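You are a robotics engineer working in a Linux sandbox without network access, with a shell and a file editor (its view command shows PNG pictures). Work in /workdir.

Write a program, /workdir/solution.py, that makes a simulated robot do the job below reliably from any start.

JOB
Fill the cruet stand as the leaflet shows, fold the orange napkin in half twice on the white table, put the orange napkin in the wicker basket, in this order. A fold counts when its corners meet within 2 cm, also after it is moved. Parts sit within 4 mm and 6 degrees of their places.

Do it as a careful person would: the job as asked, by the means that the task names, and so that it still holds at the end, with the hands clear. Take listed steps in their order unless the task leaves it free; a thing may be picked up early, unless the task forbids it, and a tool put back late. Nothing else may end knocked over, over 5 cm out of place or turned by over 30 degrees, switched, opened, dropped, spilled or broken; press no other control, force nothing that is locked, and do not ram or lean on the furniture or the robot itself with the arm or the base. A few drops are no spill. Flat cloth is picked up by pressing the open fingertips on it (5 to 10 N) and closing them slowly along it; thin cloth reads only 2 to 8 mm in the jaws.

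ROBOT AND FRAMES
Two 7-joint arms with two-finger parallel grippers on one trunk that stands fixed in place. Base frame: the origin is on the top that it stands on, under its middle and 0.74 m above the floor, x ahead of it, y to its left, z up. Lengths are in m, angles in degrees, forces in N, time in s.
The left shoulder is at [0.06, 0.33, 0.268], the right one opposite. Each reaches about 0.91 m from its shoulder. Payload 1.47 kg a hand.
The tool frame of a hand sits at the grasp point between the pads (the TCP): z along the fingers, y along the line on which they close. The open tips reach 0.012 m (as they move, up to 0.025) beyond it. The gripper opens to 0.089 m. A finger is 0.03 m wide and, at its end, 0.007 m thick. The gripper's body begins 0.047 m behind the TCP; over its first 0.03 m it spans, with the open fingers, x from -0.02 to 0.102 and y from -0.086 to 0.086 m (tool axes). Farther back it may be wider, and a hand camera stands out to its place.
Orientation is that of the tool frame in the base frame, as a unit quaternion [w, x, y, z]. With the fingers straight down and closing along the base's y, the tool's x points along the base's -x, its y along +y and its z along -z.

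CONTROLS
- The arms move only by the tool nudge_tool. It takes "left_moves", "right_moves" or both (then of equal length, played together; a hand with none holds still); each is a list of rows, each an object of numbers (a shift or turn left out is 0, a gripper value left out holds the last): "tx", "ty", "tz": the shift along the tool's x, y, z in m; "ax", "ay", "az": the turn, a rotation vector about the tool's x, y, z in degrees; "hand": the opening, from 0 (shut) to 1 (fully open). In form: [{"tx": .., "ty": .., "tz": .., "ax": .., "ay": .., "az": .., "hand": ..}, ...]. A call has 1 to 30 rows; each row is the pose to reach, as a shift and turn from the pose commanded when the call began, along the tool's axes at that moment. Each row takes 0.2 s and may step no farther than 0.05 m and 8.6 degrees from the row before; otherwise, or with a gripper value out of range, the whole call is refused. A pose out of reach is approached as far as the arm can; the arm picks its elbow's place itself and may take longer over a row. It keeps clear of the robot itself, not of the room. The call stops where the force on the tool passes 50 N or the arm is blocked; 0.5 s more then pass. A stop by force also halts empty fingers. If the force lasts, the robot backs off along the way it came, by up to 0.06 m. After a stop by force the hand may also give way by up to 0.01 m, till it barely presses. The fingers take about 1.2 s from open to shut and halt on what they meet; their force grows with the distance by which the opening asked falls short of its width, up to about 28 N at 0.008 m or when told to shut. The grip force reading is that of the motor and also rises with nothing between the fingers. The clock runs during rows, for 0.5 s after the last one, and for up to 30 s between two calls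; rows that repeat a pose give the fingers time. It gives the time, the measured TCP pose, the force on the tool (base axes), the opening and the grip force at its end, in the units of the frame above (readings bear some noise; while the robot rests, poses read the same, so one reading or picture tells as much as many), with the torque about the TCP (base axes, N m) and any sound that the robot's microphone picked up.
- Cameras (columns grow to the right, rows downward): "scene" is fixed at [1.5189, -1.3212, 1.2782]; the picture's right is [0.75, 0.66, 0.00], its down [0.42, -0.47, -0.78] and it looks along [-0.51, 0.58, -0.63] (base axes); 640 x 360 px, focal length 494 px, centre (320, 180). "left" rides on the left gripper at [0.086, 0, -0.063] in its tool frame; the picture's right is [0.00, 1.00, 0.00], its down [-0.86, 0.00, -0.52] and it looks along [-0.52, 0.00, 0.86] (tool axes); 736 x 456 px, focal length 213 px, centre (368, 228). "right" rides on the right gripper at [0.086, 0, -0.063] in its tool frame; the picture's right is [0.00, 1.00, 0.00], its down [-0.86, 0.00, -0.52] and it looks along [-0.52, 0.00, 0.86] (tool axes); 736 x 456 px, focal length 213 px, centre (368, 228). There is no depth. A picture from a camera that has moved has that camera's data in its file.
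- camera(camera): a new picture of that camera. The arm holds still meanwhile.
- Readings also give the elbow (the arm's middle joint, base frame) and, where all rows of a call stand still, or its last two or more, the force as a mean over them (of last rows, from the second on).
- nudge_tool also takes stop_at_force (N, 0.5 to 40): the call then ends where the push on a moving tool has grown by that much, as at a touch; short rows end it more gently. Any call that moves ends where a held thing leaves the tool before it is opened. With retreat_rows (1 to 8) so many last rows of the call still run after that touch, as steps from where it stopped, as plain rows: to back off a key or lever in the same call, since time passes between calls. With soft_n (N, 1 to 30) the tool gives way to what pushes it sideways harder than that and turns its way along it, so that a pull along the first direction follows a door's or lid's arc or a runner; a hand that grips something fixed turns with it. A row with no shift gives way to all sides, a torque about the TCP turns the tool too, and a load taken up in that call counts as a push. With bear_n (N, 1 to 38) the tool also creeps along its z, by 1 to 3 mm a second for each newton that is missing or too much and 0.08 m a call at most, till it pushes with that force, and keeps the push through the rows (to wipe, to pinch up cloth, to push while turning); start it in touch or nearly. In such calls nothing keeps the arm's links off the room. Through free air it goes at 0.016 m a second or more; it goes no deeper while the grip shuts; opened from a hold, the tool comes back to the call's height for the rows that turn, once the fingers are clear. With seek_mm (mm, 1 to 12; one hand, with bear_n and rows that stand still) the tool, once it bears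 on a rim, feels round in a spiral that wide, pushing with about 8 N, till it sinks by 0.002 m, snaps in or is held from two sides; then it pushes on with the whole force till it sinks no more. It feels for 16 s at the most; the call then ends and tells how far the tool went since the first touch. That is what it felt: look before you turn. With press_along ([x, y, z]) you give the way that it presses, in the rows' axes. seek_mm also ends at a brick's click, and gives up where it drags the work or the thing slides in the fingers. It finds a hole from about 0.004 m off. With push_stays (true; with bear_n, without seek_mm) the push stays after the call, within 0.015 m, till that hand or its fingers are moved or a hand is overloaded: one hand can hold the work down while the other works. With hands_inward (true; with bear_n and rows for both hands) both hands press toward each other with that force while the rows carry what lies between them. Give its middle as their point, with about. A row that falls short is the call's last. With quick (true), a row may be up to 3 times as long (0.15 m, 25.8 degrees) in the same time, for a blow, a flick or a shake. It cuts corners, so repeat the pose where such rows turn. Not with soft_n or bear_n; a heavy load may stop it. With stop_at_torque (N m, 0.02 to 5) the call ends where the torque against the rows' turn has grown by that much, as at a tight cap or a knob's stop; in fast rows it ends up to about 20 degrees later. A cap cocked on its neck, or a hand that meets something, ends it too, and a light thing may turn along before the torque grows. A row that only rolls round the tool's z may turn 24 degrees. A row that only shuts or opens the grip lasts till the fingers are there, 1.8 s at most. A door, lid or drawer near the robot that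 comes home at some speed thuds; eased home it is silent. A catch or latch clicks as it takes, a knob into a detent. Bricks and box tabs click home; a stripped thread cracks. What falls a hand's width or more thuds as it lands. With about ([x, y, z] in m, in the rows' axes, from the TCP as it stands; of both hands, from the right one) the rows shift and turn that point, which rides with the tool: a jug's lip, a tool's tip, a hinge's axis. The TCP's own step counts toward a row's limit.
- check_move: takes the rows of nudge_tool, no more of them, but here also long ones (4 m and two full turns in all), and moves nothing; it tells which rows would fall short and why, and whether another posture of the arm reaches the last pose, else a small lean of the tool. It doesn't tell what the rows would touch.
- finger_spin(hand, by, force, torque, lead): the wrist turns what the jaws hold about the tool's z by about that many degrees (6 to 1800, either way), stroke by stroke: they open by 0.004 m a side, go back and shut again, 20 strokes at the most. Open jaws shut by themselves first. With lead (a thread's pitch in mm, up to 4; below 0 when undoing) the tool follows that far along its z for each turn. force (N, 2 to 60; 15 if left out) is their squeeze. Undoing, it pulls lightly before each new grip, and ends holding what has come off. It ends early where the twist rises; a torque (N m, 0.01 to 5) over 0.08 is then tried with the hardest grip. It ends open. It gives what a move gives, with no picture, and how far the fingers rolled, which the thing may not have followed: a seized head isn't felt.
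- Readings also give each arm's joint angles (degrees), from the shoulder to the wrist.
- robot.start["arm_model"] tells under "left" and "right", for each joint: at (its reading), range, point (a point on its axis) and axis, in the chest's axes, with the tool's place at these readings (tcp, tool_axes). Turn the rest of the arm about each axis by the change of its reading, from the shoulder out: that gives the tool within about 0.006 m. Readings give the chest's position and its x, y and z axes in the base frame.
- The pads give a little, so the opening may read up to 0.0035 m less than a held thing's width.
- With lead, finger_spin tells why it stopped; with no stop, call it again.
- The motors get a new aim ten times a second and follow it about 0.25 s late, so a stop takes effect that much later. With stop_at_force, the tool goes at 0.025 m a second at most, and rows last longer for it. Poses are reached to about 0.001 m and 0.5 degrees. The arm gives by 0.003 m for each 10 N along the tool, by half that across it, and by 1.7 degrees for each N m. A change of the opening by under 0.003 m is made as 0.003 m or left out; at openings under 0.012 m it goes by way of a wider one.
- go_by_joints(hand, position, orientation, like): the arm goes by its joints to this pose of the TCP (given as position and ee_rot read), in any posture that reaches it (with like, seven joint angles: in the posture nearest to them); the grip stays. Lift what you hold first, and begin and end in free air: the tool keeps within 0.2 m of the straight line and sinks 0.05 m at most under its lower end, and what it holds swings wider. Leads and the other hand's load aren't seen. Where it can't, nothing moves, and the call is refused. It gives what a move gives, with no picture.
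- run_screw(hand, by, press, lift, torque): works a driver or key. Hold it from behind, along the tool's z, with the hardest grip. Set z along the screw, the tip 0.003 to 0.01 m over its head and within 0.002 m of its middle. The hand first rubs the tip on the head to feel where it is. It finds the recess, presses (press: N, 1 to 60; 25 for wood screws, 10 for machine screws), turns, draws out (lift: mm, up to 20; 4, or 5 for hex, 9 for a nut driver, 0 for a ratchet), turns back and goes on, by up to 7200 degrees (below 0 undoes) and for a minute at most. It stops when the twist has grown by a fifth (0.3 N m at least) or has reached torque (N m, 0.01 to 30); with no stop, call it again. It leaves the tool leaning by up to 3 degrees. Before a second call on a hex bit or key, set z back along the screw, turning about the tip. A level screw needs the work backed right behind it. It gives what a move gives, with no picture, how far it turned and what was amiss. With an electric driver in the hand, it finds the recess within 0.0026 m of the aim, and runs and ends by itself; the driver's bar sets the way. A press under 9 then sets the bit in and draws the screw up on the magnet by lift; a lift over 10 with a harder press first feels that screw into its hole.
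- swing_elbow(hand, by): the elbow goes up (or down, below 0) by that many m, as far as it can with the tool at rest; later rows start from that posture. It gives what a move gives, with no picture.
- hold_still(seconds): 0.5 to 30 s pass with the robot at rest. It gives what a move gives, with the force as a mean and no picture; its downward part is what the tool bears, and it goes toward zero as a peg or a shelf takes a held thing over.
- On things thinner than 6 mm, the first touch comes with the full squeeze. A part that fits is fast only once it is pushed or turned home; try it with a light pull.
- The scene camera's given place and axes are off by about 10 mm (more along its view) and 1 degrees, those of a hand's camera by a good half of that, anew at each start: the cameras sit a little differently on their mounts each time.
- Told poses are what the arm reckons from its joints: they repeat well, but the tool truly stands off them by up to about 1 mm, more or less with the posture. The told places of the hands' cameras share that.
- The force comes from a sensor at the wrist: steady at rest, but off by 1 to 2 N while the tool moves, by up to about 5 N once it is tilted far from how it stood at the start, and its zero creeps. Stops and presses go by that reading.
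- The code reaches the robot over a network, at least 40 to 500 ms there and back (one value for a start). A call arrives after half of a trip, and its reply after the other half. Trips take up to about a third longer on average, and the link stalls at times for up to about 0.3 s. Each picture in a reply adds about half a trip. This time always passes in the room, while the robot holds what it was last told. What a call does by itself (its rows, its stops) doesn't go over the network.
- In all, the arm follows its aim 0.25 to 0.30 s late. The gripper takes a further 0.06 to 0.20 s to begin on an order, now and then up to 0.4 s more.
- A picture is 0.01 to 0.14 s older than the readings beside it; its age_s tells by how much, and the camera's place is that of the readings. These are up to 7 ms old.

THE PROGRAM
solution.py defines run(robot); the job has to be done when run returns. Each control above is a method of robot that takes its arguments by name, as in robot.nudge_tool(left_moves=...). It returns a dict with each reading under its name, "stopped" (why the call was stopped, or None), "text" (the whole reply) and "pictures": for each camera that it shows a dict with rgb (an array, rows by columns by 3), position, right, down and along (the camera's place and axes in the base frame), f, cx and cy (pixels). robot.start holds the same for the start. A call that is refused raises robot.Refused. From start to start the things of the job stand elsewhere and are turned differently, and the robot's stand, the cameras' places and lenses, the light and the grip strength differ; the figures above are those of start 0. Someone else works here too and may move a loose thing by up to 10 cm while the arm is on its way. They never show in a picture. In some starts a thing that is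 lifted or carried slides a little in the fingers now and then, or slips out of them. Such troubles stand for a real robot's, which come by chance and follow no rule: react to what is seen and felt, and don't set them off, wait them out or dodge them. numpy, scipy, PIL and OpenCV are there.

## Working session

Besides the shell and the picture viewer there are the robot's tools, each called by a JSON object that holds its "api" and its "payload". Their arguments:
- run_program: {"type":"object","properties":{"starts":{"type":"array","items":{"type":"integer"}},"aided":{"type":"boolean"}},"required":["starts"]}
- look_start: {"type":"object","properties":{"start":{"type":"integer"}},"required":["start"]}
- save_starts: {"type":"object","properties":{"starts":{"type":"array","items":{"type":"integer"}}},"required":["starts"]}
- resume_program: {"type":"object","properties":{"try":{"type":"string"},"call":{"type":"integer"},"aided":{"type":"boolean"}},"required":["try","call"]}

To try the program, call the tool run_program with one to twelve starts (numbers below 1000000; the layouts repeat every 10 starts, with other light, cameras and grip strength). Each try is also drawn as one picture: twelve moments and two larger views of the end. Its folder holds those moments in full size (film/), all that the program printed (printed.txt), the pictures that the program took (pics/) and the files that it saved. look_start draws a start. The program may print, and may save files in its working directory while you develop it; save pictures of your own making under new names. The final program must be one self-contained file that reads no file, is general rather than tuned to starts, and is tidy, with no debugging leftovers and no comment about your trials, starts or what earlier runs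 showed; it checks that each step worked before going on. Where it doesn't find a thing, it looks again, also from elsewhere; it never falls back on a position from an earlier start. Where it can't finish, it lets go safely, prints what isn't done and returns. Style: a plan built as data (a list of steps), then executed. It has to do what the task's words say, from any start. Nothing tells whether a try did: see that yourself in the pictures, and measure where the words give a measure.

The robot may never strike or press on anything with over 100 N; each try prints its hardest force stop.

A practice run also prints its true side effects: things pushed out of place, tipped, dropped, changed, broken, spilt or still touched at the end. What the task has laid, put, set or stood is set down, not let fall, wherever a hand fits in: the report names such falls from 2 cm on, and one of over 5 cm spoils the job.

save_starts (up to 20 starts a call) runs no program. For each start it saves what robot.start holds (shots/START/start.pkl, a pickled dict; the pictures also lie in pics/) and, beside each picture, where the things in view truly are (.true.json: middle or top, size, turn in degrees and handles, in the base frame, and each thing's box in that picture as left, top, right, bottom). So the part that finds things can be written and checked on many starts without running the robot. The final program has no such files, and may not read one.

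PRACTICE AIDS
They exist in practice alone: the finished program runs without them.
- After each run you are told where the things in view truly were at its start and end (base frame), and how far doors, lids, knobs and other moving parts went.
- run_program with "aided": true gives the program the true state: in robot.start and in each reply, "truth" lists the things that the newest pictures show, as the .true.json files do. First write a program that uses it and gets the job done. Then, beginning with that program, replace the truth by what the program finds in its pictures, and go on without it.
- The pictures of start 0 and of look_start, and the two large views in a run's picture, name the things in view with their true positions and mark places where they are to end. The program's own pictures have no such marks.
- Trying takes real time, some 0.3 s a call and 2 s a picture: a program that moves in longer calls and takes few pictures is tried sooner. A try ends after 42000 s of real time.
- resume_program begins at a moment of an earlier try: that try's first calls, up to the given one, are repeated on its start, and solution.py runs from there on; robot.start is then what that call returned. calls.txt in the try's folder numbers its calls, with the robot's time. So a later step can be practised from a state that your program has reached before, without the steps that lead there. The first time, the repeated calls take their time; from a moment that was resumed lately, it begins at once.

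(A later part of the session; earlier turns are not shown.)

View /workdir/view/a.png

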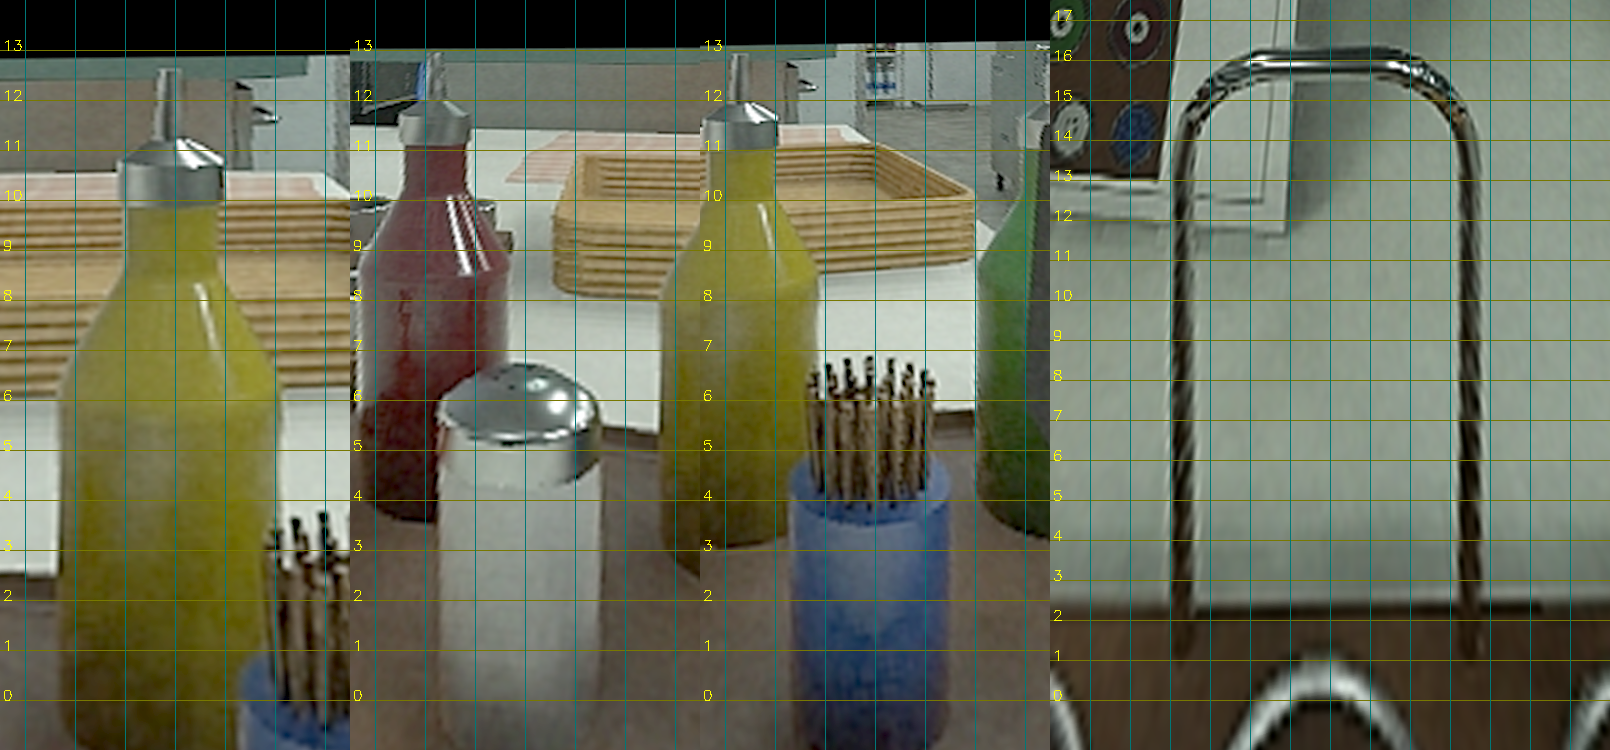

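```bash
cd /workdir; df -h . | tail -1; mkdir -p src
cat > src/a_base.py <<'E'
import itertools
from collections import namedtuple

import cv2
import numpy as np
from scipy import ndimage
from scipy.optimize import least_squares
from scipy.spatial.transform import Rotation

# ------------------------------------------------------------------ the robot

HANDS = ("left", "right")
SHOULDER = {"left": np.array([0.06, 0.33, 0.268]), "right": np.array([0.06, -0.33, 0.268])}
FULL_OPENING = 0.089
TIP = 0.025                  # how far nearly shut fingertips reach beyond the TCP
WRIST_BACK, WRIST_SIDE = 0.247, 0.076
UPPER_ARM, FOREARM = 0.2977, 0.3511
LEAST_ARM_RISE = 20.0        # the elbow stays this far up, to pass over the leaflet
UP = np.array([0.0, 0.0, 1.0])

Pose = namedtuple("Pose", "p R")


class Trouble(Exception):
    """A step did not work out."""


class Slipped(Trouble):
    """A held thing left the fingers."""


def heading(degrees):
    return np.array([np.cos(np.radians(degrees)), np.sin(np.radians(degrees))])


def bearing(v):
    return float(np.degrees(np.arctan2(v[1], v[0])))


def wrap(degrees):
    return (degrees + 180.0) % 360.0 - 180.0


def unit(v):
    return v / (np.linalg.norm(v, axis=-1, keepdims=True) + 1e-12)


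def spin(degrees):
    return Rotation.from_euler("z", degrees, degrees=True).as_matrix()


def tip_over(lean):
    """The turn that tips the vertical toward the level vector lean (its length in degrees)."""
    return Rotation.from_rotvec([-lean[1], lean[0], 0.0], degrees=True).as_matrix()


def attitude(camera_side, lean=(0.0, 0.0)):
    """Fingers down, the camera toward the bearing camera_side, the wrist leaning by lean."""
    return tip_over(lean) @ spin(camera_side) @ np.diag([1.0, -1.0, -1.0])


def lean_of(axis):
    """The lean of an upward axis, as tip_over takes it."""
    return unit(axis[:2]) * np.degrees(np.arccos(np.clip(axis[2], -1, 1)))


def side_and_lean(R):
    lean = lean_of(-R[:, 2])
    return bearing(tip_over(lean).T @ R[:, 0]), lean


def at_tip(point, R):
    return Pose(np.asarray(point, float) - TIP * R[:, 2], R)


def tip_of(pose):
    return pose.p + TIP * pose.R[:, 2]


def shifted(pose, by):
    return Pose(pose.p + by, pose.R)


def within_reach(hand, pose, least_rise=LEAST_ARM_RISE):
    """Whether the arm holds the pose with its elbow well up and not folded tight."""
    z = pose.R[:, 2]
    flange = pose.p - WRIST_BACK * z - SHOULDER[hand]
    wrist = flange - WRIST_SIDE * unit(flange - (flange @ z) * z)
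    d = np.linalg.norm(wrist)
    if not 0.17 < d < 0.635:
        return False
    bend = np.arccos((UPPER_ARM ** 2 + d ** 2 - FOREARM ** 2) / (2 * UPPER_ARM * d))
    return np.degrees(bend + np.arcsin(wrist[2] / d)) >= least_rise


def between(a, b, count):
    turn = Rotation.from_matrix(a.R.T @ b.R).as_rotvec()
    return [Pose(a.p + (b.p - a.p) * k / count,
                 a.R @ Rotation.from_rotvec(turn * k / count).as_matrix())
            for k in range(1, count + 1)]


def rows_needed(a, b, step):
    angle = np.degrees(Rotation.from_matrix(a.R.T @ b.R).magnitude())
    return max(1, int(np.ceil(max(np.linalg.norm(b.p - a.p) / step, angle / 8.0))))


class Arms:
    """The robot's controls, in terms of poses in the base frame."""

    def __init__(self, robot):
        self.robot = robot
        self.state = dict(robot.start)

    def call(self, control, **arguments):
        try:
            reply = getattr(self.robot, control)(**arguments)
        except self.robot.Refused as refusal:
            raise Trouble(f"{control} was refused: {refusal}")
        self.state.update(reply)
        return reply

    def pose(self, hand):
        w, x, y, z = self.state[hand + "_ee_rot"]
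        return Pose(np.array(self.state[hand + "_position"], float),
                    Rotation.from_quat([x, y, z, w]).as_matrix())

    def opening(self, hand):
        return self.state[hand + "_opening"]

    def force(self, hand):
        return np.array(self.state[hand + "_wrist_force"], float)

    def _row(self, hand, goal, opening):
        now = self.pose(hand)
        shift = now.R.T @ (goal.p - now.p)
        turn = Rotation.from_matrix(now.R.T @ goal.R).as_rotvec(degrees=True)
        row = dict(zip(("tx", "ty", "tz", "ax", "ay", "az"), map(float, (*shift, *turn))))
        if opening is not None:
            row["hand"] = min(1.0, opening / FULL_OPENING)
        return row

    def follow(self, waypoints, step=0.04, opening=None, **options):
        """Lead the hands together through waypoints, each a dict of hand: Pose.

        Returns whether a touch that was asked for (stop_at_force) ended the move.
        """
        last = {hand: self.pose(hand) for hand in waypoints[0]}
        path = []
        for waypoint in waypoints:
            count = max(rows_needed(last[h], waypoint[h], step) for h in last)
            legs = {h: between(last[h], waypoint[h], count) for h in last}
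            path += [{h: legs[h][k] for h in last} for k in range(count)]
            last = waypoint
        for part in np.array_split(np.arange(len(path)), -(-len(path) // 20)):
            moves = {h + "_moves": [self._row(h, path[k][h], opening) for k in part] for h in last}
            stopped = self.call("nudge_tool", **moves, **options)["stopped"]
            if stopped and "left the tool" in stopped:
                raise Slipped(stopped)
            if stopped and "as was asked" in stopped:
                return True
            if stopped:
                raise Trouble(stopped)
        for hand, goal in last.items():
            if np.linalg.norm(self.pose(hand).p - goal.p) > 0.015:
                raise Trouble(f"the {hand} hand fell short of its goal")
        return False

    def move(self, hand, *poses, **options):
        return self.follow([{hand: pose} for pose in poses], **options)

    def arc(self, hand, goal, count=8):
        """Poses from here to goal that turn the hand the way round that its wrist joint allows."""
        now = self.pose(hand)
        (side0, lean0), (side1, lean1) = side_and_lean(now.R), side_and_lean(goal.R)
        out0, out1 = (bearing(pose.p - SHOULDER[hand]) for pose in (now, goal))
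        joint = self.state[hand + "_joint angles"][6] * (1 if hand == "left" else -1)
        rough = wrap(side1 - out1) - joint + out1 - out0
        turn = rough + wrap(side1 - side0 - rough)
        return [Pose(now.p + (goal.p - now.p) * t, attitude(side0 + turn * t, lean0 + (lean1 - lean0) * t))
                for t in np.arange(1, count + 1) / count]

    def grip(self, hands, opening):
        row = {"hand": min(1.0, opening / FULL_OPENING)}
        self.call("nudge_tool", **{hand + "_moves": [row] for hand in hands})

    def raise_elbow(self, hand):
        """Swing the elbow back up if it has wandered to one side."""
        elbow = np.array(self.state[hand + "_elbow"]) - SHOULDER[hand]
        pose = self.pose(hand)
        out = unit((pose.p - WRIST_BACK * pose.R[:, 2] - SHOULDER[hand])[:2])
        if abs(out[0] * elbow[1] - out[1] * elbow[0]) > 0.25 * abs(elbow[2]):
            self.call("swing_elbow", hand=hand, by=0.15)


# ------------------------------------------------------------------ the things

Kind = namedtuple("Kind", "outline radius height grasp grasp_width")
BOTTLE = Kind(((0.0, 0.0225), (0.062, 0.0225), (0.086, 0.0095), (0.1, 0.0092), (0.1, 0.0105),
               (0.108, 0.0105), (0.113, 0.003), (0.128, 0.0025)), 0.0225, 0.128, 0.102, 0.021)
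SHAKER = Kind(((0.0, 0.016), (0.059, 0.016), (0.064, 0.01), (0.066, 0.002)), 0.016, 0.066, 0.045, 0.032)
CUP = Kind(((0.0, 0.016), (0.043, 0.016), (0.043, 0.012), (0.066, 0.012)), 0.016, 0.066, 0.039, 0.032)
PAD = 0.013                  # the grasp height of a cruet lies this far beyond the TCP

# The stand in its own frame: x from the handle toward the small rings.
BOARD_HALF, BOARD_TOP, RING_TOP = np.array([0.0678, 0.1097]), 0.012, 0.0317
RINGS = ([(-0.0236, 0.072 * k, 0.0252) for k in (-1, 0, 1)]
         + [(0.0424, 0.056 * k, 0.0187) for k in (-1.5, -0.5, 0.5, 1.5)])
HANDLE = np.array([(-0.063, y, z) for y, z in ((-0.036, 0.012), (-0.036, 0.143), (-0.03, 0.155), (-0.018, 0.16),
                                               (0.018, 0.16), (0.03, 0.155), (0.036, 0.143), (0.036, 0.012))])
TRAY_FLOOR = 0.004
E
cat > dev/hooks.py <<'E'
# ---- development hooks (never part of the final program)
import pickle, sys, time, json
LOG=open('log.txt','w',buffering=1)
def log(*a): print(*a,file=LOG)
TRUTH={}; TAG=['']; NPIC=[0]; NCALL=[0]
def tag(s): TAG[0]=s; log('##',s)
def _note(reply):
    for t in reply.get('truth') or []: TRUTH[t['name']]=t
_call=Arms.call
def _logged(self,control,**a):
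    r=_call(self,control,**a); _note(r); NCALL[0]+=1
    if control=='camera':
        p=dict(r['pictures'][a['camera']]); n=f"v{NPIC[0]:03d}"; NPIC[0]+=1
        p['png']=cv2.imencode('.png',p.pop('rgb'))[1]
        pickle.dump({'pic':p,'cam':a['camera'],'tag':TAG[0],'truth':r.get('truth'),'st':{k:v for k,v in self.state.items() if k.startswith(('left_','right_','time'))}},open(n+'.pkl','wb'))
        log(NCALL[0],'pic',n,a['camera'],TAG[0])
    else:
        hs=[h for h in HANDS if h+'_moves' in a or a.get('hand')==h]
        log(NCALL[0],f"{self.state['time_s']:.1f}",control[:6],{k:v for k,v in a.items() if 'moves' not in k} or '',*[f"{h[0].upper()}{len(a.get(h+'_moves',[]))} {self.state[h+'_position']} F{self.state[h+'_wrist_force']} o{self.state[h+'_opening']} g{self.state[h+'_finger_force']} J{self.state[h+'_joint angles']}" for h in hs],r['stopped'] or '',{k:v for k,v in r.items() if 'sound' in k} or '')
    return r
Arms.call=_logged
E
cat > dev/e5.py <<'E'
ORDER=[('table oil bottle',BOTTLE),('green sauce bottle',BOTTLE),('table vinegar bottle',BOTTLE),('table salt shaker',SHAKER),('table pepper shaker',SHAKER),('table paprika shaker',SHAKER),('toothpick holder',CUP)]
def run(robot):
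    A=Arms(robot); _note(robot.start); h='right'
    def pic(s,c=h): tag(s); A.call('camera',camera=c)
    def tr(n): t=TRUTH[n]; return np.array(t['centre']),t['tilt']
    A.follow([{k:Pose(np.r_[A.pose(k).p[:2],0.36],A.pose(k).R) for k in HANDS}])
    c=tr('cruet stand')[0][:2]
    A.move(h,Pose(np.array([0.5,A.pose(h).p[1],0.36]),A.pose(h).R))
    A.move('left',Pose(np.array([0.36,0.36,0.36]),A.pose('left').R)) if A.pose('left').p[1]<0.25 and 0 else None
    A.move('left',*A.arc('left',at_tip([0.40,c[1]+0.45,0.25],attitude(90))))
    A.raise_elbow(h); A.raise_elbow('left')
    for side,d in ((90,0),(0,0.03),(-90,0)):
        A.move(h,*A.arc(h,at_tip([*(c+heading(side)*d),0.2],attitude(side,-heading(side)*20))))
        pic(f'stand{side}')
    m=np.mean([tr(n)[0][:2] for n,_ in ORDER],0)
    A.move(h,*A.arc(h,at_tip([m[0],m[1]-0.07,0.19],attitude(-90,(-20,0))))); pic('tray-90')
    A.move(h,*A.arc(h,at_tip([m[0]+0.04,m[1],0.2],attitude(0,(-25,0))))); pic('tray0')
    pic('left','left')
    for i,(n,K) in enumerate(ORDER):
      try:
        for attempt in range(3):
            p=tr(n)[0]; foot=np.array([p[0],p[1],p[2]-K.height/2])
            side=bearing(foot-SHOULDER[h])
            for th in range(0,40,2):
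                R=attitude(side,-heading(side)*th); G=Pose(foot+UP*K.grasp-PAD*R[:,2],R)
                if within_reach(h,G) and within_reach(h,shifted(G,UP*0.06)): break
            now=A.pose(h); top=0.19 if K is BOTTLE or i==3 else 0.14
            op=0.05 if K is BOTTLE else 0.056
            A.move(h,Pose(np.r_[now.p[:2],max(now.p[2],top)],now.R),Pose(np.r_[G.p[:2],top],R),shifted(G,UP*0.055),opening=op) if K is not BOTTLE else A.move(h,Pose(np.r_[now.p[:2],max(now.p[2],top)],now.R),Pose(np.r_[G.p[:2],0.18],R),opening=op)
            A.raise_elbow(h)
            pic(n+':hover'); q=tr(n)[0]
            if np.linalg.norm(q-p)>0.003: print(n,'moved at hover',p,q); continue
            A.move(h,G,step=0.02); pic(n+':around'); q=tr(n)[0]
            if np.linalg.norm(q-p)>0.003: print(n,'moved at around',p,q); A.move(h,shifted(G,UP*0.07)); continue
            break
        A.grip([h],0.0); G=A.pose(h); pic(n+':shut')
        rel=lambda: (np.round(A.pose(h).R.T@(tr(n)[0]-A.pose(h).p)*1000,1),tr(n)[1])
        r0=rel(); log('rel',r0,'lean',th)
        A.move(h,shifted(G,UP*0.045),step=0.015); pic(n+':lifted'); r1=rel()
        S=TRUTH['cruet stand']; Rs=spin(S['yaw']-90); ring=np.r_[S['centre'][:2],0]+Rs@[RINGS[i][0],RINGS[i][1],0]
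        turn=spin(S['yaw']-90-side); off=G.p-foot
        def hold(f,t=1): return Pose(np.asarray(f)+turn@off,turn@G.R)
        z=0.05
        vy=tr('table vinegar bottle')[0][1] if i<2 else foot[1]
        A.move(h,hold([min(foot[0],0.72),max(vy,foot[1])+0.075,z]),hold([ring[0]+(0.07 if i>2 else 0.04),max(ring[1],vy+0.075) if i<2 else ring[1],z]),hold([*ring[:2],0.042]),step=0.025)
        pic(n+':over'); r2=rel()
        if np.linalg.norm(tr('cruet stand')[0][:2]-S['centre'][:2])>0.002: print('stand moved',tr('cruet stand'))
        now=A.pose(h); f=tr(n)[0]-UP*K.height/2; fix=np.r_[ring[:2]-f[:2],0]
        A.move(h,shifted(now,fix)); now=A.pose(h)
        t=A.move(h,shifted(now,UP*(0.008-f[2])),stop_at_force=4,step=0.01)
        pic(n+':in'); r3=rel()
        A.grip([h],K.grasp_width+0.014)
        A.move(h,shifted(A.pose(h),UP*0.06),step=0.02); pic(n+':left')
        e=np.round((tr(n)[0]-ring-UP*(K.height/2+0.012))*1000,1)
        log(n,'rel',r0,r1,r2,r3,'end',e,tr(n)[1])
        if max(np.abs(r[0]-r0[0]).max() for r in (r1,r2,r3))>2.5 or np.abs(e).max()>3: print(n[:14],*[(r[0].tolist(),r[1]) for r in (r0,r1,r2,r3)],'end',e,tr(n)[1])
      except Trouble as e:
        A.call('hold_still',seconds=1.5); pic('trouble'); pic('trouble','scene'); print(n,'TROUBLE',e,tr(n),A.pose(h).p); return
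E
cat src/a_base.py dev/hooks.py dev/e5.py > solution.py
```

```text
/dev/vda        252G  1.7G   80G   3% /
```

{"api": "run_program", "payload": {"starts": [1,2,3,4,8,16], "aided": true}}

```text
start 1: the program ran to its end; ended at 75 s after 43 calls; force stops 0; side effects: none; picture: runs/007_start1/film.png
truly, at the start (base frame, m): cruet stand middle [0.485, -0.045, 0.082], turned 90.0 degrees; table oil bottle middle [0.684, -0.261, 0.068], turned 88.0 degrees; green sauce bottle middle [0.774, -0.265, 0.068], turned 88.0 degrees; table vinegar bottle middle [0.594, -0.257, 0.068], turned 88.0 degrees; table salt shaker middle [0.646, -0.334, 0.037], turned 88.0 degrees; table pepper shaker middle [0.785, -0.34, 0.037], turned 88.0 degrees; table paprika shaker middle [0.576, -0.331, 0.037], turned 88.0 degrees; toothpick holder middle [0.716, -0.337, 0.037], turned 88.0 degrees; orange napkin middle [0.612, 0.437, 0.0], its own corners [[0.8, 0.272, 0.001], [0.774, 0.615, 0.001], [0.433, 0.595, 0.001], [0.459, 0.252, 0.001]], 100% lying open; white table top [0.39, 0.075, 0.0], turned 90.0 degrees; wicker basket inside top [0.693, 0.087, 0.004], turned 91.0 degrees; cruet leaflet middle [0.27, -0.297, 0.133], turned 90.0 degrees
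truly, at the end (base frame, m): cruet stand middle [0.485, -0.045, 0.082], turned 90.0 degrees; table oil bottle middle [0.461, -0.117, 0.078], turned 81.0 degrees; green sauce bottle middle [0.775, -0.269, 0.068], turned 89.0 degrees; table vinegar bottle middle [0.594, -0.257, 0.068], turned 88.0 degrees; table salt shaker middle [0.646, -0.334, 0.037], turned 88.0 degrees; table pepper shaker middle [0.785, -0.34, 0.037], turned 88.0 degrees; table paprika shaker middle [0.576, -0.331, 0.037], turned 88.0 degrees; toothpick holder middle [0.716, -0.337, 0.037], turned 88.0 degrees; orange napkin middle [0.612, 0.437, 0.0], its own corners [[0.8, 0.272, 0.001], [0.774, 0.615, 0.001], [0.433, 0.595, 0.001], [0.459, 0.252, 0.001]], 100% lying open; white table top [0.39, 0.075, 0.0], turned 90.0 degrees; wicker basket inside top [0.693, 0.087, 0.004], turned 91.0 degrees; brown cruet tray middle [0.682, -0.294, 0.006], turned 88.0 degrees; wicker basket middle [0.693, 0.087, 0.019], turned 91.0 degrees; burger press plunger middle [0.49, 0.82, 0.302], slid to -0.0 (shut 0.0, open 0.085)
truly, parts that move: burger press plunger slides from 0 (shut) to 85 (open) mm: -0 at the start, -0 to -0 on the way, -0 at the end
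green sauce bottle TROUBLE stopped in row 3 (right hand): the held thing left the tool; the commanded pose is now the measured one (array([ 0.775, -0.269,  0.068]), 0) [ 0.7728 -0.2647  0.1636]

start 2: the program ran to its end; ended at 181 s after 129 calls; force stops 0; side effects: none; picture: runs/007_start2/film.png
truly, at the start (base frame, m): cruet stand middle [0.485, -0.249, 0.082], turned 91.0 degrees; table oil bottle middle [0.639, -0.441, 0.068], turned 93.0 degrees; green sauce bottle middle [0.729, -0.436, 0.068], turned 93.0 degrees; table vinegar bottle middle [0.549, -0.446, 0.068], turned 93.0 degrees; table salt shaker middle [0.608, -0.518, 0.037], turned 93.0 degrees; table pepper shaker middle [0.748, -0.51, 0.037], turned 93.0 degrees; table paprika shaker middle [0.538, -0.521, 0.037], turned 93.0 degrees; toothpick holder middle [0.678, -0.514, 0.037], turned 93.0 degrees; orange napkin middle [0.619, 0.246, 0.0], its own corners [[0.805, 0.078, 0.001], [0.784, 0.421, 0.001], [0.442, 0.407, 0.001], [0.463, 0.064, 0.001]], 100% lying open; white table top [0.39, -0.125, 0.0], turned 90.0 degrees; wicker basket inside top [0.699, -0.117, 0.004], turned 88.0 degrees; cruet leaflet middle [0.239, -0.46, 0.133], turned 93.0 degrees; wicker basket middle [0.699, -0.117, 0.019], turned 88.0 degrees
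truly, at the end (base frame, m): cruet stand middle [0.485, -0.249, 0.082], turned 91.0 degrees; table oil bottle middle [0.463, -0.322, 0.078], turned 105.0 degrees; green sauce bottle middle [0.461, -0.249, 0.078], turned 103.0 degrees; table vinegar bottle middle [0.46, -0.177, 0.078], turned 107.0 degrees; table salt shaker middle [0.528, -0.333, 0.047], turned 117.0 degrees; table pepper shaker middle [0.528, -0.276, 0.047], turned 108.0 degrees; table paprika shaker middle [0.527, -0.22, 0.047], turned 116.0 degrees; toothpick holder middle [0.527, -0.164, 0.047], turned 111.0 degrees; orange napkin middle [0.619, 0.246, 0.0], its own corners [[0.805, 0.078, 0.001], [0.784, 0.421, 0.001], [0.442, 0.407, 0.001], [0.463, 0.064, 0.001]], 100% lying open; white table top [0.39, -0.125, 0.0], turned 90.0 degrees; wicker basket inside top [0.699, -0.117, 0.004], turned 88.0 degrees; wicker basket middle [0.699, -0.117, 0.019], turned 88.0 degrees; brown cruet tray middle [0.641, -0.474, 0.006], turned 93.0 degrees; cruet leaflet middle [0.24, -0.459, 0.133], turned 93.0 degrees; burger press plunger middle [0.49, 0.62, 0.302], slid to -0.0 (shut 0.0, open 0.085)
truly, parts that move: burger press plunger slides from 0 (shut) to 85 (open) mm: -0 at the start, -0 to -0 on the way, -0 at the end

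start 3: the program ran to its end; ended at 67 s after 42 calls; force stops 0; side effects: none; picture: runs/007_start3/film.png
truly, at the start (base frame, m): cruet stand middle [0.466, 0.052, 0.082], turned 91.0 degrees; table oil bottle middle [0.665, -0.168, 0.068], turned 87.0 degrees; green sauce bottle middle [0.755, -0.174, 0.068], turned 87.0 degrees; table vinegar bottle middle [0.575, -0.163, 0.068], turned 87.0 degrees; table salt shaker middle [0.626, -0.241, 0.037], turned 87.0 degrees; table pepper shaker middle [0.766, -0.249, 0.037], turned 87.0 degrees; table paprika shaker middle [0.556, -0.237, 0.037], turned 87.0 degrees; toothpick holder middle [0.696, -0.245, 0.037], turned 87.0 degrees; orange napkin middle [0.645, 0.561, 0.0], its own corners [[0.838, 0.402, 0.001], [0.802, 0.743, 0.001], [0.461, 0.714, 0.001], [0.497, 0.372, 0.001]], 100% lying open; white table top [0.39, 0.175, 0.0], turned 90.0 degrees; wicker basket inside top [0.71, 0.126, 0.004], turned 93.0 degrees
truly, at the end (base frame, m): cruet stand middle [0.466, 0.052, 0.082], turned 91.0 degrees; table oil bottle middle [0.443, -0.02, 0.078], turned 73.0 degrees; green sauce bottle middle [0.758, -0.175, 0.068], turned 88.0 degrees; table vinegar bottle middle [0.575, -0.163, 0.068], turned 87.0 degrees; table salt shaker middle [0.626, -0.241, 0.037], turned 87.0 degrees; table pepper shaker middle [0.766, -0.249, 0.037], turned 87.0 degrees; table paprika shaker middle [0.556, -0.237, 0.037], turned 87.0 degrees; toothpick holder middle [0.696, -0.245, 0.037], turned 87.0 degrees; orange napkin middle [0.645, 0.561, 0.0], its own corners [[0.838, 0.402, 0.001], [0.802, 0.743, 0.001], [0.461, 0.714, 0.001], [0.497, 0.372, 0.001]], 100% lying open; white table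 top [0.39, 0.175, 0.0], turned 90.0 degrees; wicker basket inside top [0.71, 0.126, 0.004], turned 93.0 degrees; brown cruet tray middle [0.663, -0.201, 0.006], turned 87.0 degrees; wicker basket middle [0.71, 0.126, 0.019], turned 93.0 degrees; burger press plunger middle [0.49, 0.92, 0.302], slid to -0.0 (shut 0.0, open 0.085)
truly, parts that move: burger press plunger slides from 0 (shut) to 85 (open) mm: -0 at the start, -0 to -0 on the way, -0 at the end
green sauce bottle TROUBLE stopped in row 3 (right hand): the held thing left the tool; the commanded pose is now the measured one (array([ 0.758, -0.175,  0.068]), 0) [ 0.7543 -0.1742  0.1645]

start 4: the program ran to its end; ended at 146 s after 127 calls; force stops 0; side effects: none; picture: runs/007_start4/film.png
truly, at the start (base frame, m): cruet stand middle [0.485, 0.005, 0.082], turned 90.0 degrees; table oil bottle middle [0.636, -0.18, 0.068], turned 98.0 degrees; green sauce bottle middle [0.725, -0.168, 0.068], turned 98.0 degrees; table vinegar bottle middle [0.547, -0.192, 0.068], turned 98.0 degrees; table salt shaker middle [0.611, -0.259, 0.037], turned 98.0 degrees; table pepper shaker middle [0.75, -0.241, 0.037], turned 98.0 degrees; table paprika shaker middle [0.542, -0.269, 0.037], turned 98.0 degrees; toothpick holder middle [0.68, -0.25, 0.037], turned 98.0 degrees; orange napkin middle [0.647, 0.527, 0.0], its own corners [[0.813, 0.339, 0.001], [0.831, 0.683, 0.001], [0.49, 0.707, 0.001], [0.472, 0.363, 0.001]], 100% lying open; white table top [0.39, 0.125, 0.0], turned 90.0 degrees; wicker basket inside top [0.699, 0.159, 0.004], turned 95.0 degrees; cruet leaflet middle [0.252, -0.215, 0.133], turned 87.0 degrees
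truly, at the end (base frame, m): cruet stand middle [0.485, 0.005, 0.082], turned 90.0 degrees; table oil bottle middle [0.461, -0.068, 0.078], turned 82.0 degrees; green sauce bottle middle [0.462, 0.005, 0.078], turned 84.0 degrees; table vinegar bottle middle [0.462, 0.077, 0.078], turned 82.0 degrees; table salt shaker middle [0.528, -0.079, 0.047], turned 90.0 degrees; table pepper shaker middle [0.528, -0.022, 0.047], turned 91.0 degrees; table paprika shaker middle [0.528, 0.033, 0.047], turned 90.0 degrees; toothpick holder middle [0.528, 0.089, 0.047], turned 90.0 degrees; orange napkin middle [0.647, 0.527, 0.0], its own corners [[0.813, 0.339, 0.001], [0.831, 0.683, 0.001], [0.49, 0.707, 0.001], [0.472, 0.363, 0.001]], 100% lying open; white table top [0.39, 0.125, 0.0], turned 90.0 degrees; wicker basket inside top [0.699, 0.159, 0.004], turned 95.0 degrees; wicker basket middle [0.699, 0.159, 0.019], turned 95.0 degrees; brown cruet tray middle [0.64, -0.213, 0.006], turned 98.0 degrees; cruet leaflet middle [0.252, -0.215, 0.133], turned 87.0 degrees; burger press plunger middle [0.49, 0.87, 0.302], slid to -0.0 (shut 0.0, open 0.085)
truly, parts that move: burger press plunger slides from 0 (shut) to 85 (open) mm: -0 at the start, -0 to -0 on the way, -0 at the end

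start 8: the program ran to its end; ended at 202 s after 129 calls; force stops 0; side effects: none; picture: runs/007_start8/film.png
truly, at the start (base frame, m): cruet stand middle [0.472, -0.242, 0.082], turned 89.0 degrees; table oil bottle middle [0.676, -0.435, 0.068], turned 96.0 degrees; green sauce bottle middle [0.765, -0.425, 0.068], turned 96.0 degrees; table vinegar bottle middle [0.586, -0.445, 0.068], turned 96.0 degrees; table salt shaker middle [0.649, -0.514, 0.037], turned 96.0 degrees; table pepper shaker middle [0.788, -0.498, 0.037], turned 96.0 degrees; table paprika shaker middle [0.58, -0.521, 0.037], turned 96.0 degrees; toothpick holder middle [0.719, -0.506, 0.037], turned 96.0 degrees; orange napkin middle [0.638, 0.286, 0.0], its own corners [[0.808, 0.102, 0.001], [0.818, 0.445, 0.001], [0.477, 0.463, 0.001], [0.466, 0.119, 0.001]], 100% lying open; white table top [0.39, -0.125, 0.0], turned 90.0 degrees; wicker basket inside top [0.697, -0.11, 0.004], turned 100.0 degrees; cruet leaflet middle [0.269, -0.472, 0.133], turned 95.0 degrees; wicker basket middle [0.697, -0.11, 0.019], turned 100.0 degrees
truly, at the end (base frame, m): cruet stand middle [0.472, -0.242, 0.082], turned 89.0 degrees; table oil bottle middle [0.446, -0.313, 0.078], turned 105.0 degrees; green sauce bottle middle [0.448, -0.242, 0.078], turned 103.0 degrees; table vinegar bottle middle [0.449, -0.17, 0.078], turned 109.0 degrees; table salt shaker middle [0.513, -0.327, 0.047], turned 113.0 degrees; table pepper shaker middle [0.514, -0.27, 0.047], turned 108.0 degrees; table paprika shaker middle [0.515, -0.214, 0.047], turned 116.0 degrees; toothpick holder middle [0.517, -0.159, 0.047], turned 111.0 degrees; orange napkin middle [0.638, 0.286, 0.0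], its own corners [[0.808, 0.102, 0.001], [0.818, 0.445, 0.001], [0.477, 0.463, 0.001], [0.466, 0.119, 0.001]], 100% lying open; white table top [0.39, -0.125, 0.0], turned 90.0 degrees; wicker basket inside top [0.697, -0.11, 0.004], turned 100.0 degrees; wicker basket middle [0.697, -0.11, 0.019], turned 100.0 degrees; brown cruet tray middle [0.679, -0.468, 0.006], turned 96.0 degrees; cruet leaflet middle [0.271, -0.472, 0.133], turned 94.0 degrees; burger press plunger middle [0.49, 0.62, 0.302], slid to -0.0 (shut 0.0, open 0.085)
truly, parts that move: burger press plunger slides from 0 (shut) to 85 (open) mm: -0 at the start, -0 to -0 on the way, -0 at the end

start 16: the program ran to its end; ended at 199 s after 129 calls; force stops 0; side effects: none; picture: runs/007_start16/film.png
truly, at the start (base frame, m): cruet stand middle [0.485, -0.145, 0.082], turned 90.0 degrees; table oil bottle middle [0.662, -0.338, 0.068], turned 80.0 degrees; green sauce bottle middle [0.751, -0.353, 0.068], turned 80.0 degrees; table vinegar bottle middle [0.573, -0.323, 0.068], turned 80.0 degrees; table salt shaker middle [0.615, -0.406, 0.037], turned 80.0 degrees; table pepper shaker middle [0.753, -0.429, 0.037], turned 80.0 degrees; table paprika shaker middle [0.546, -0.394, 0.037], turned 80.0 degrees; toothpick holder middle [0.684, -0.418, 0.037], turned 80.0 degrees; orange napkin middle [0.582, 0.348, 0.0], its own corners [[0.793, 0.213, 0.001], [0.716, 0.548, 0.001], [0.381, 0.478, 0.001], [0.458, 0.143, 0.001]], 100% lying open; white table top [0.39, -0.025, 0.0], turned 90.0 degrees; wicker basket inside top [0.693, -0.042, 0.004], turned 92.0 degrees; cruet leaflet middle [0.254, -0.394, 0.133], turned 90.0 degrees
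truly, at the end (base frame, m): cruet stand middle [0.485, -0.145, 0.082], turned 90.0 degrees; table oil bottle middle [0.461, -0.216, 0.078], turned 81.0 degrees; green sauce bottle middle [0.461, -0.145, 0.078], turned 82.0 degrees; table vinegar bottle middle [0.46, -0.072, 0.078], turned 80.0 degrees; table salt shaker middle [0.528, -0.229, 0.047], turned 88.0 degrees; table pepper shaker middle [0.528, -0.173, 0.047], turned 89.0 degrees; table paprika shaker middle [0.528, -0.117, 0.047], turned 88.0 degrees; toothpick holder middle [0.528, -0.061, 0.047], turned 88.0 degrees; orange napkin middle [0.582, 0.348, 0.0], its own corners [[0.793, 0.213, 0.001], [0.716, 0.548, 0.001], [0.381, 0.478, 0.001], [0.458, 0.143, 0.001]], 100% lying open; white table top [0.39, -0.025, 0.0], turned 90.0 degrees; wicker basket inside top [0.693, -0.042, 0.004], turned 92.0 degrees; wicker basket middle [0.693, -0.042, 0.019], turned 92.0 degrees; brown cruet tray middle [0.656, -0.37, 0.006], turned 80.0 degrees; burger press plunger middle [0.49, 0.72, 0.302], slid to -0.0 (shut 0.0, open 0.085); cruet leaflet middle [0.255, -0.394, 0.133], turned 90.0 degrees
truly, parts that move: burger press plunger slides from 0 (shut) to 85 (open) mm: -0 at the start, -0 to -0 on the way, -0 at the end
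```

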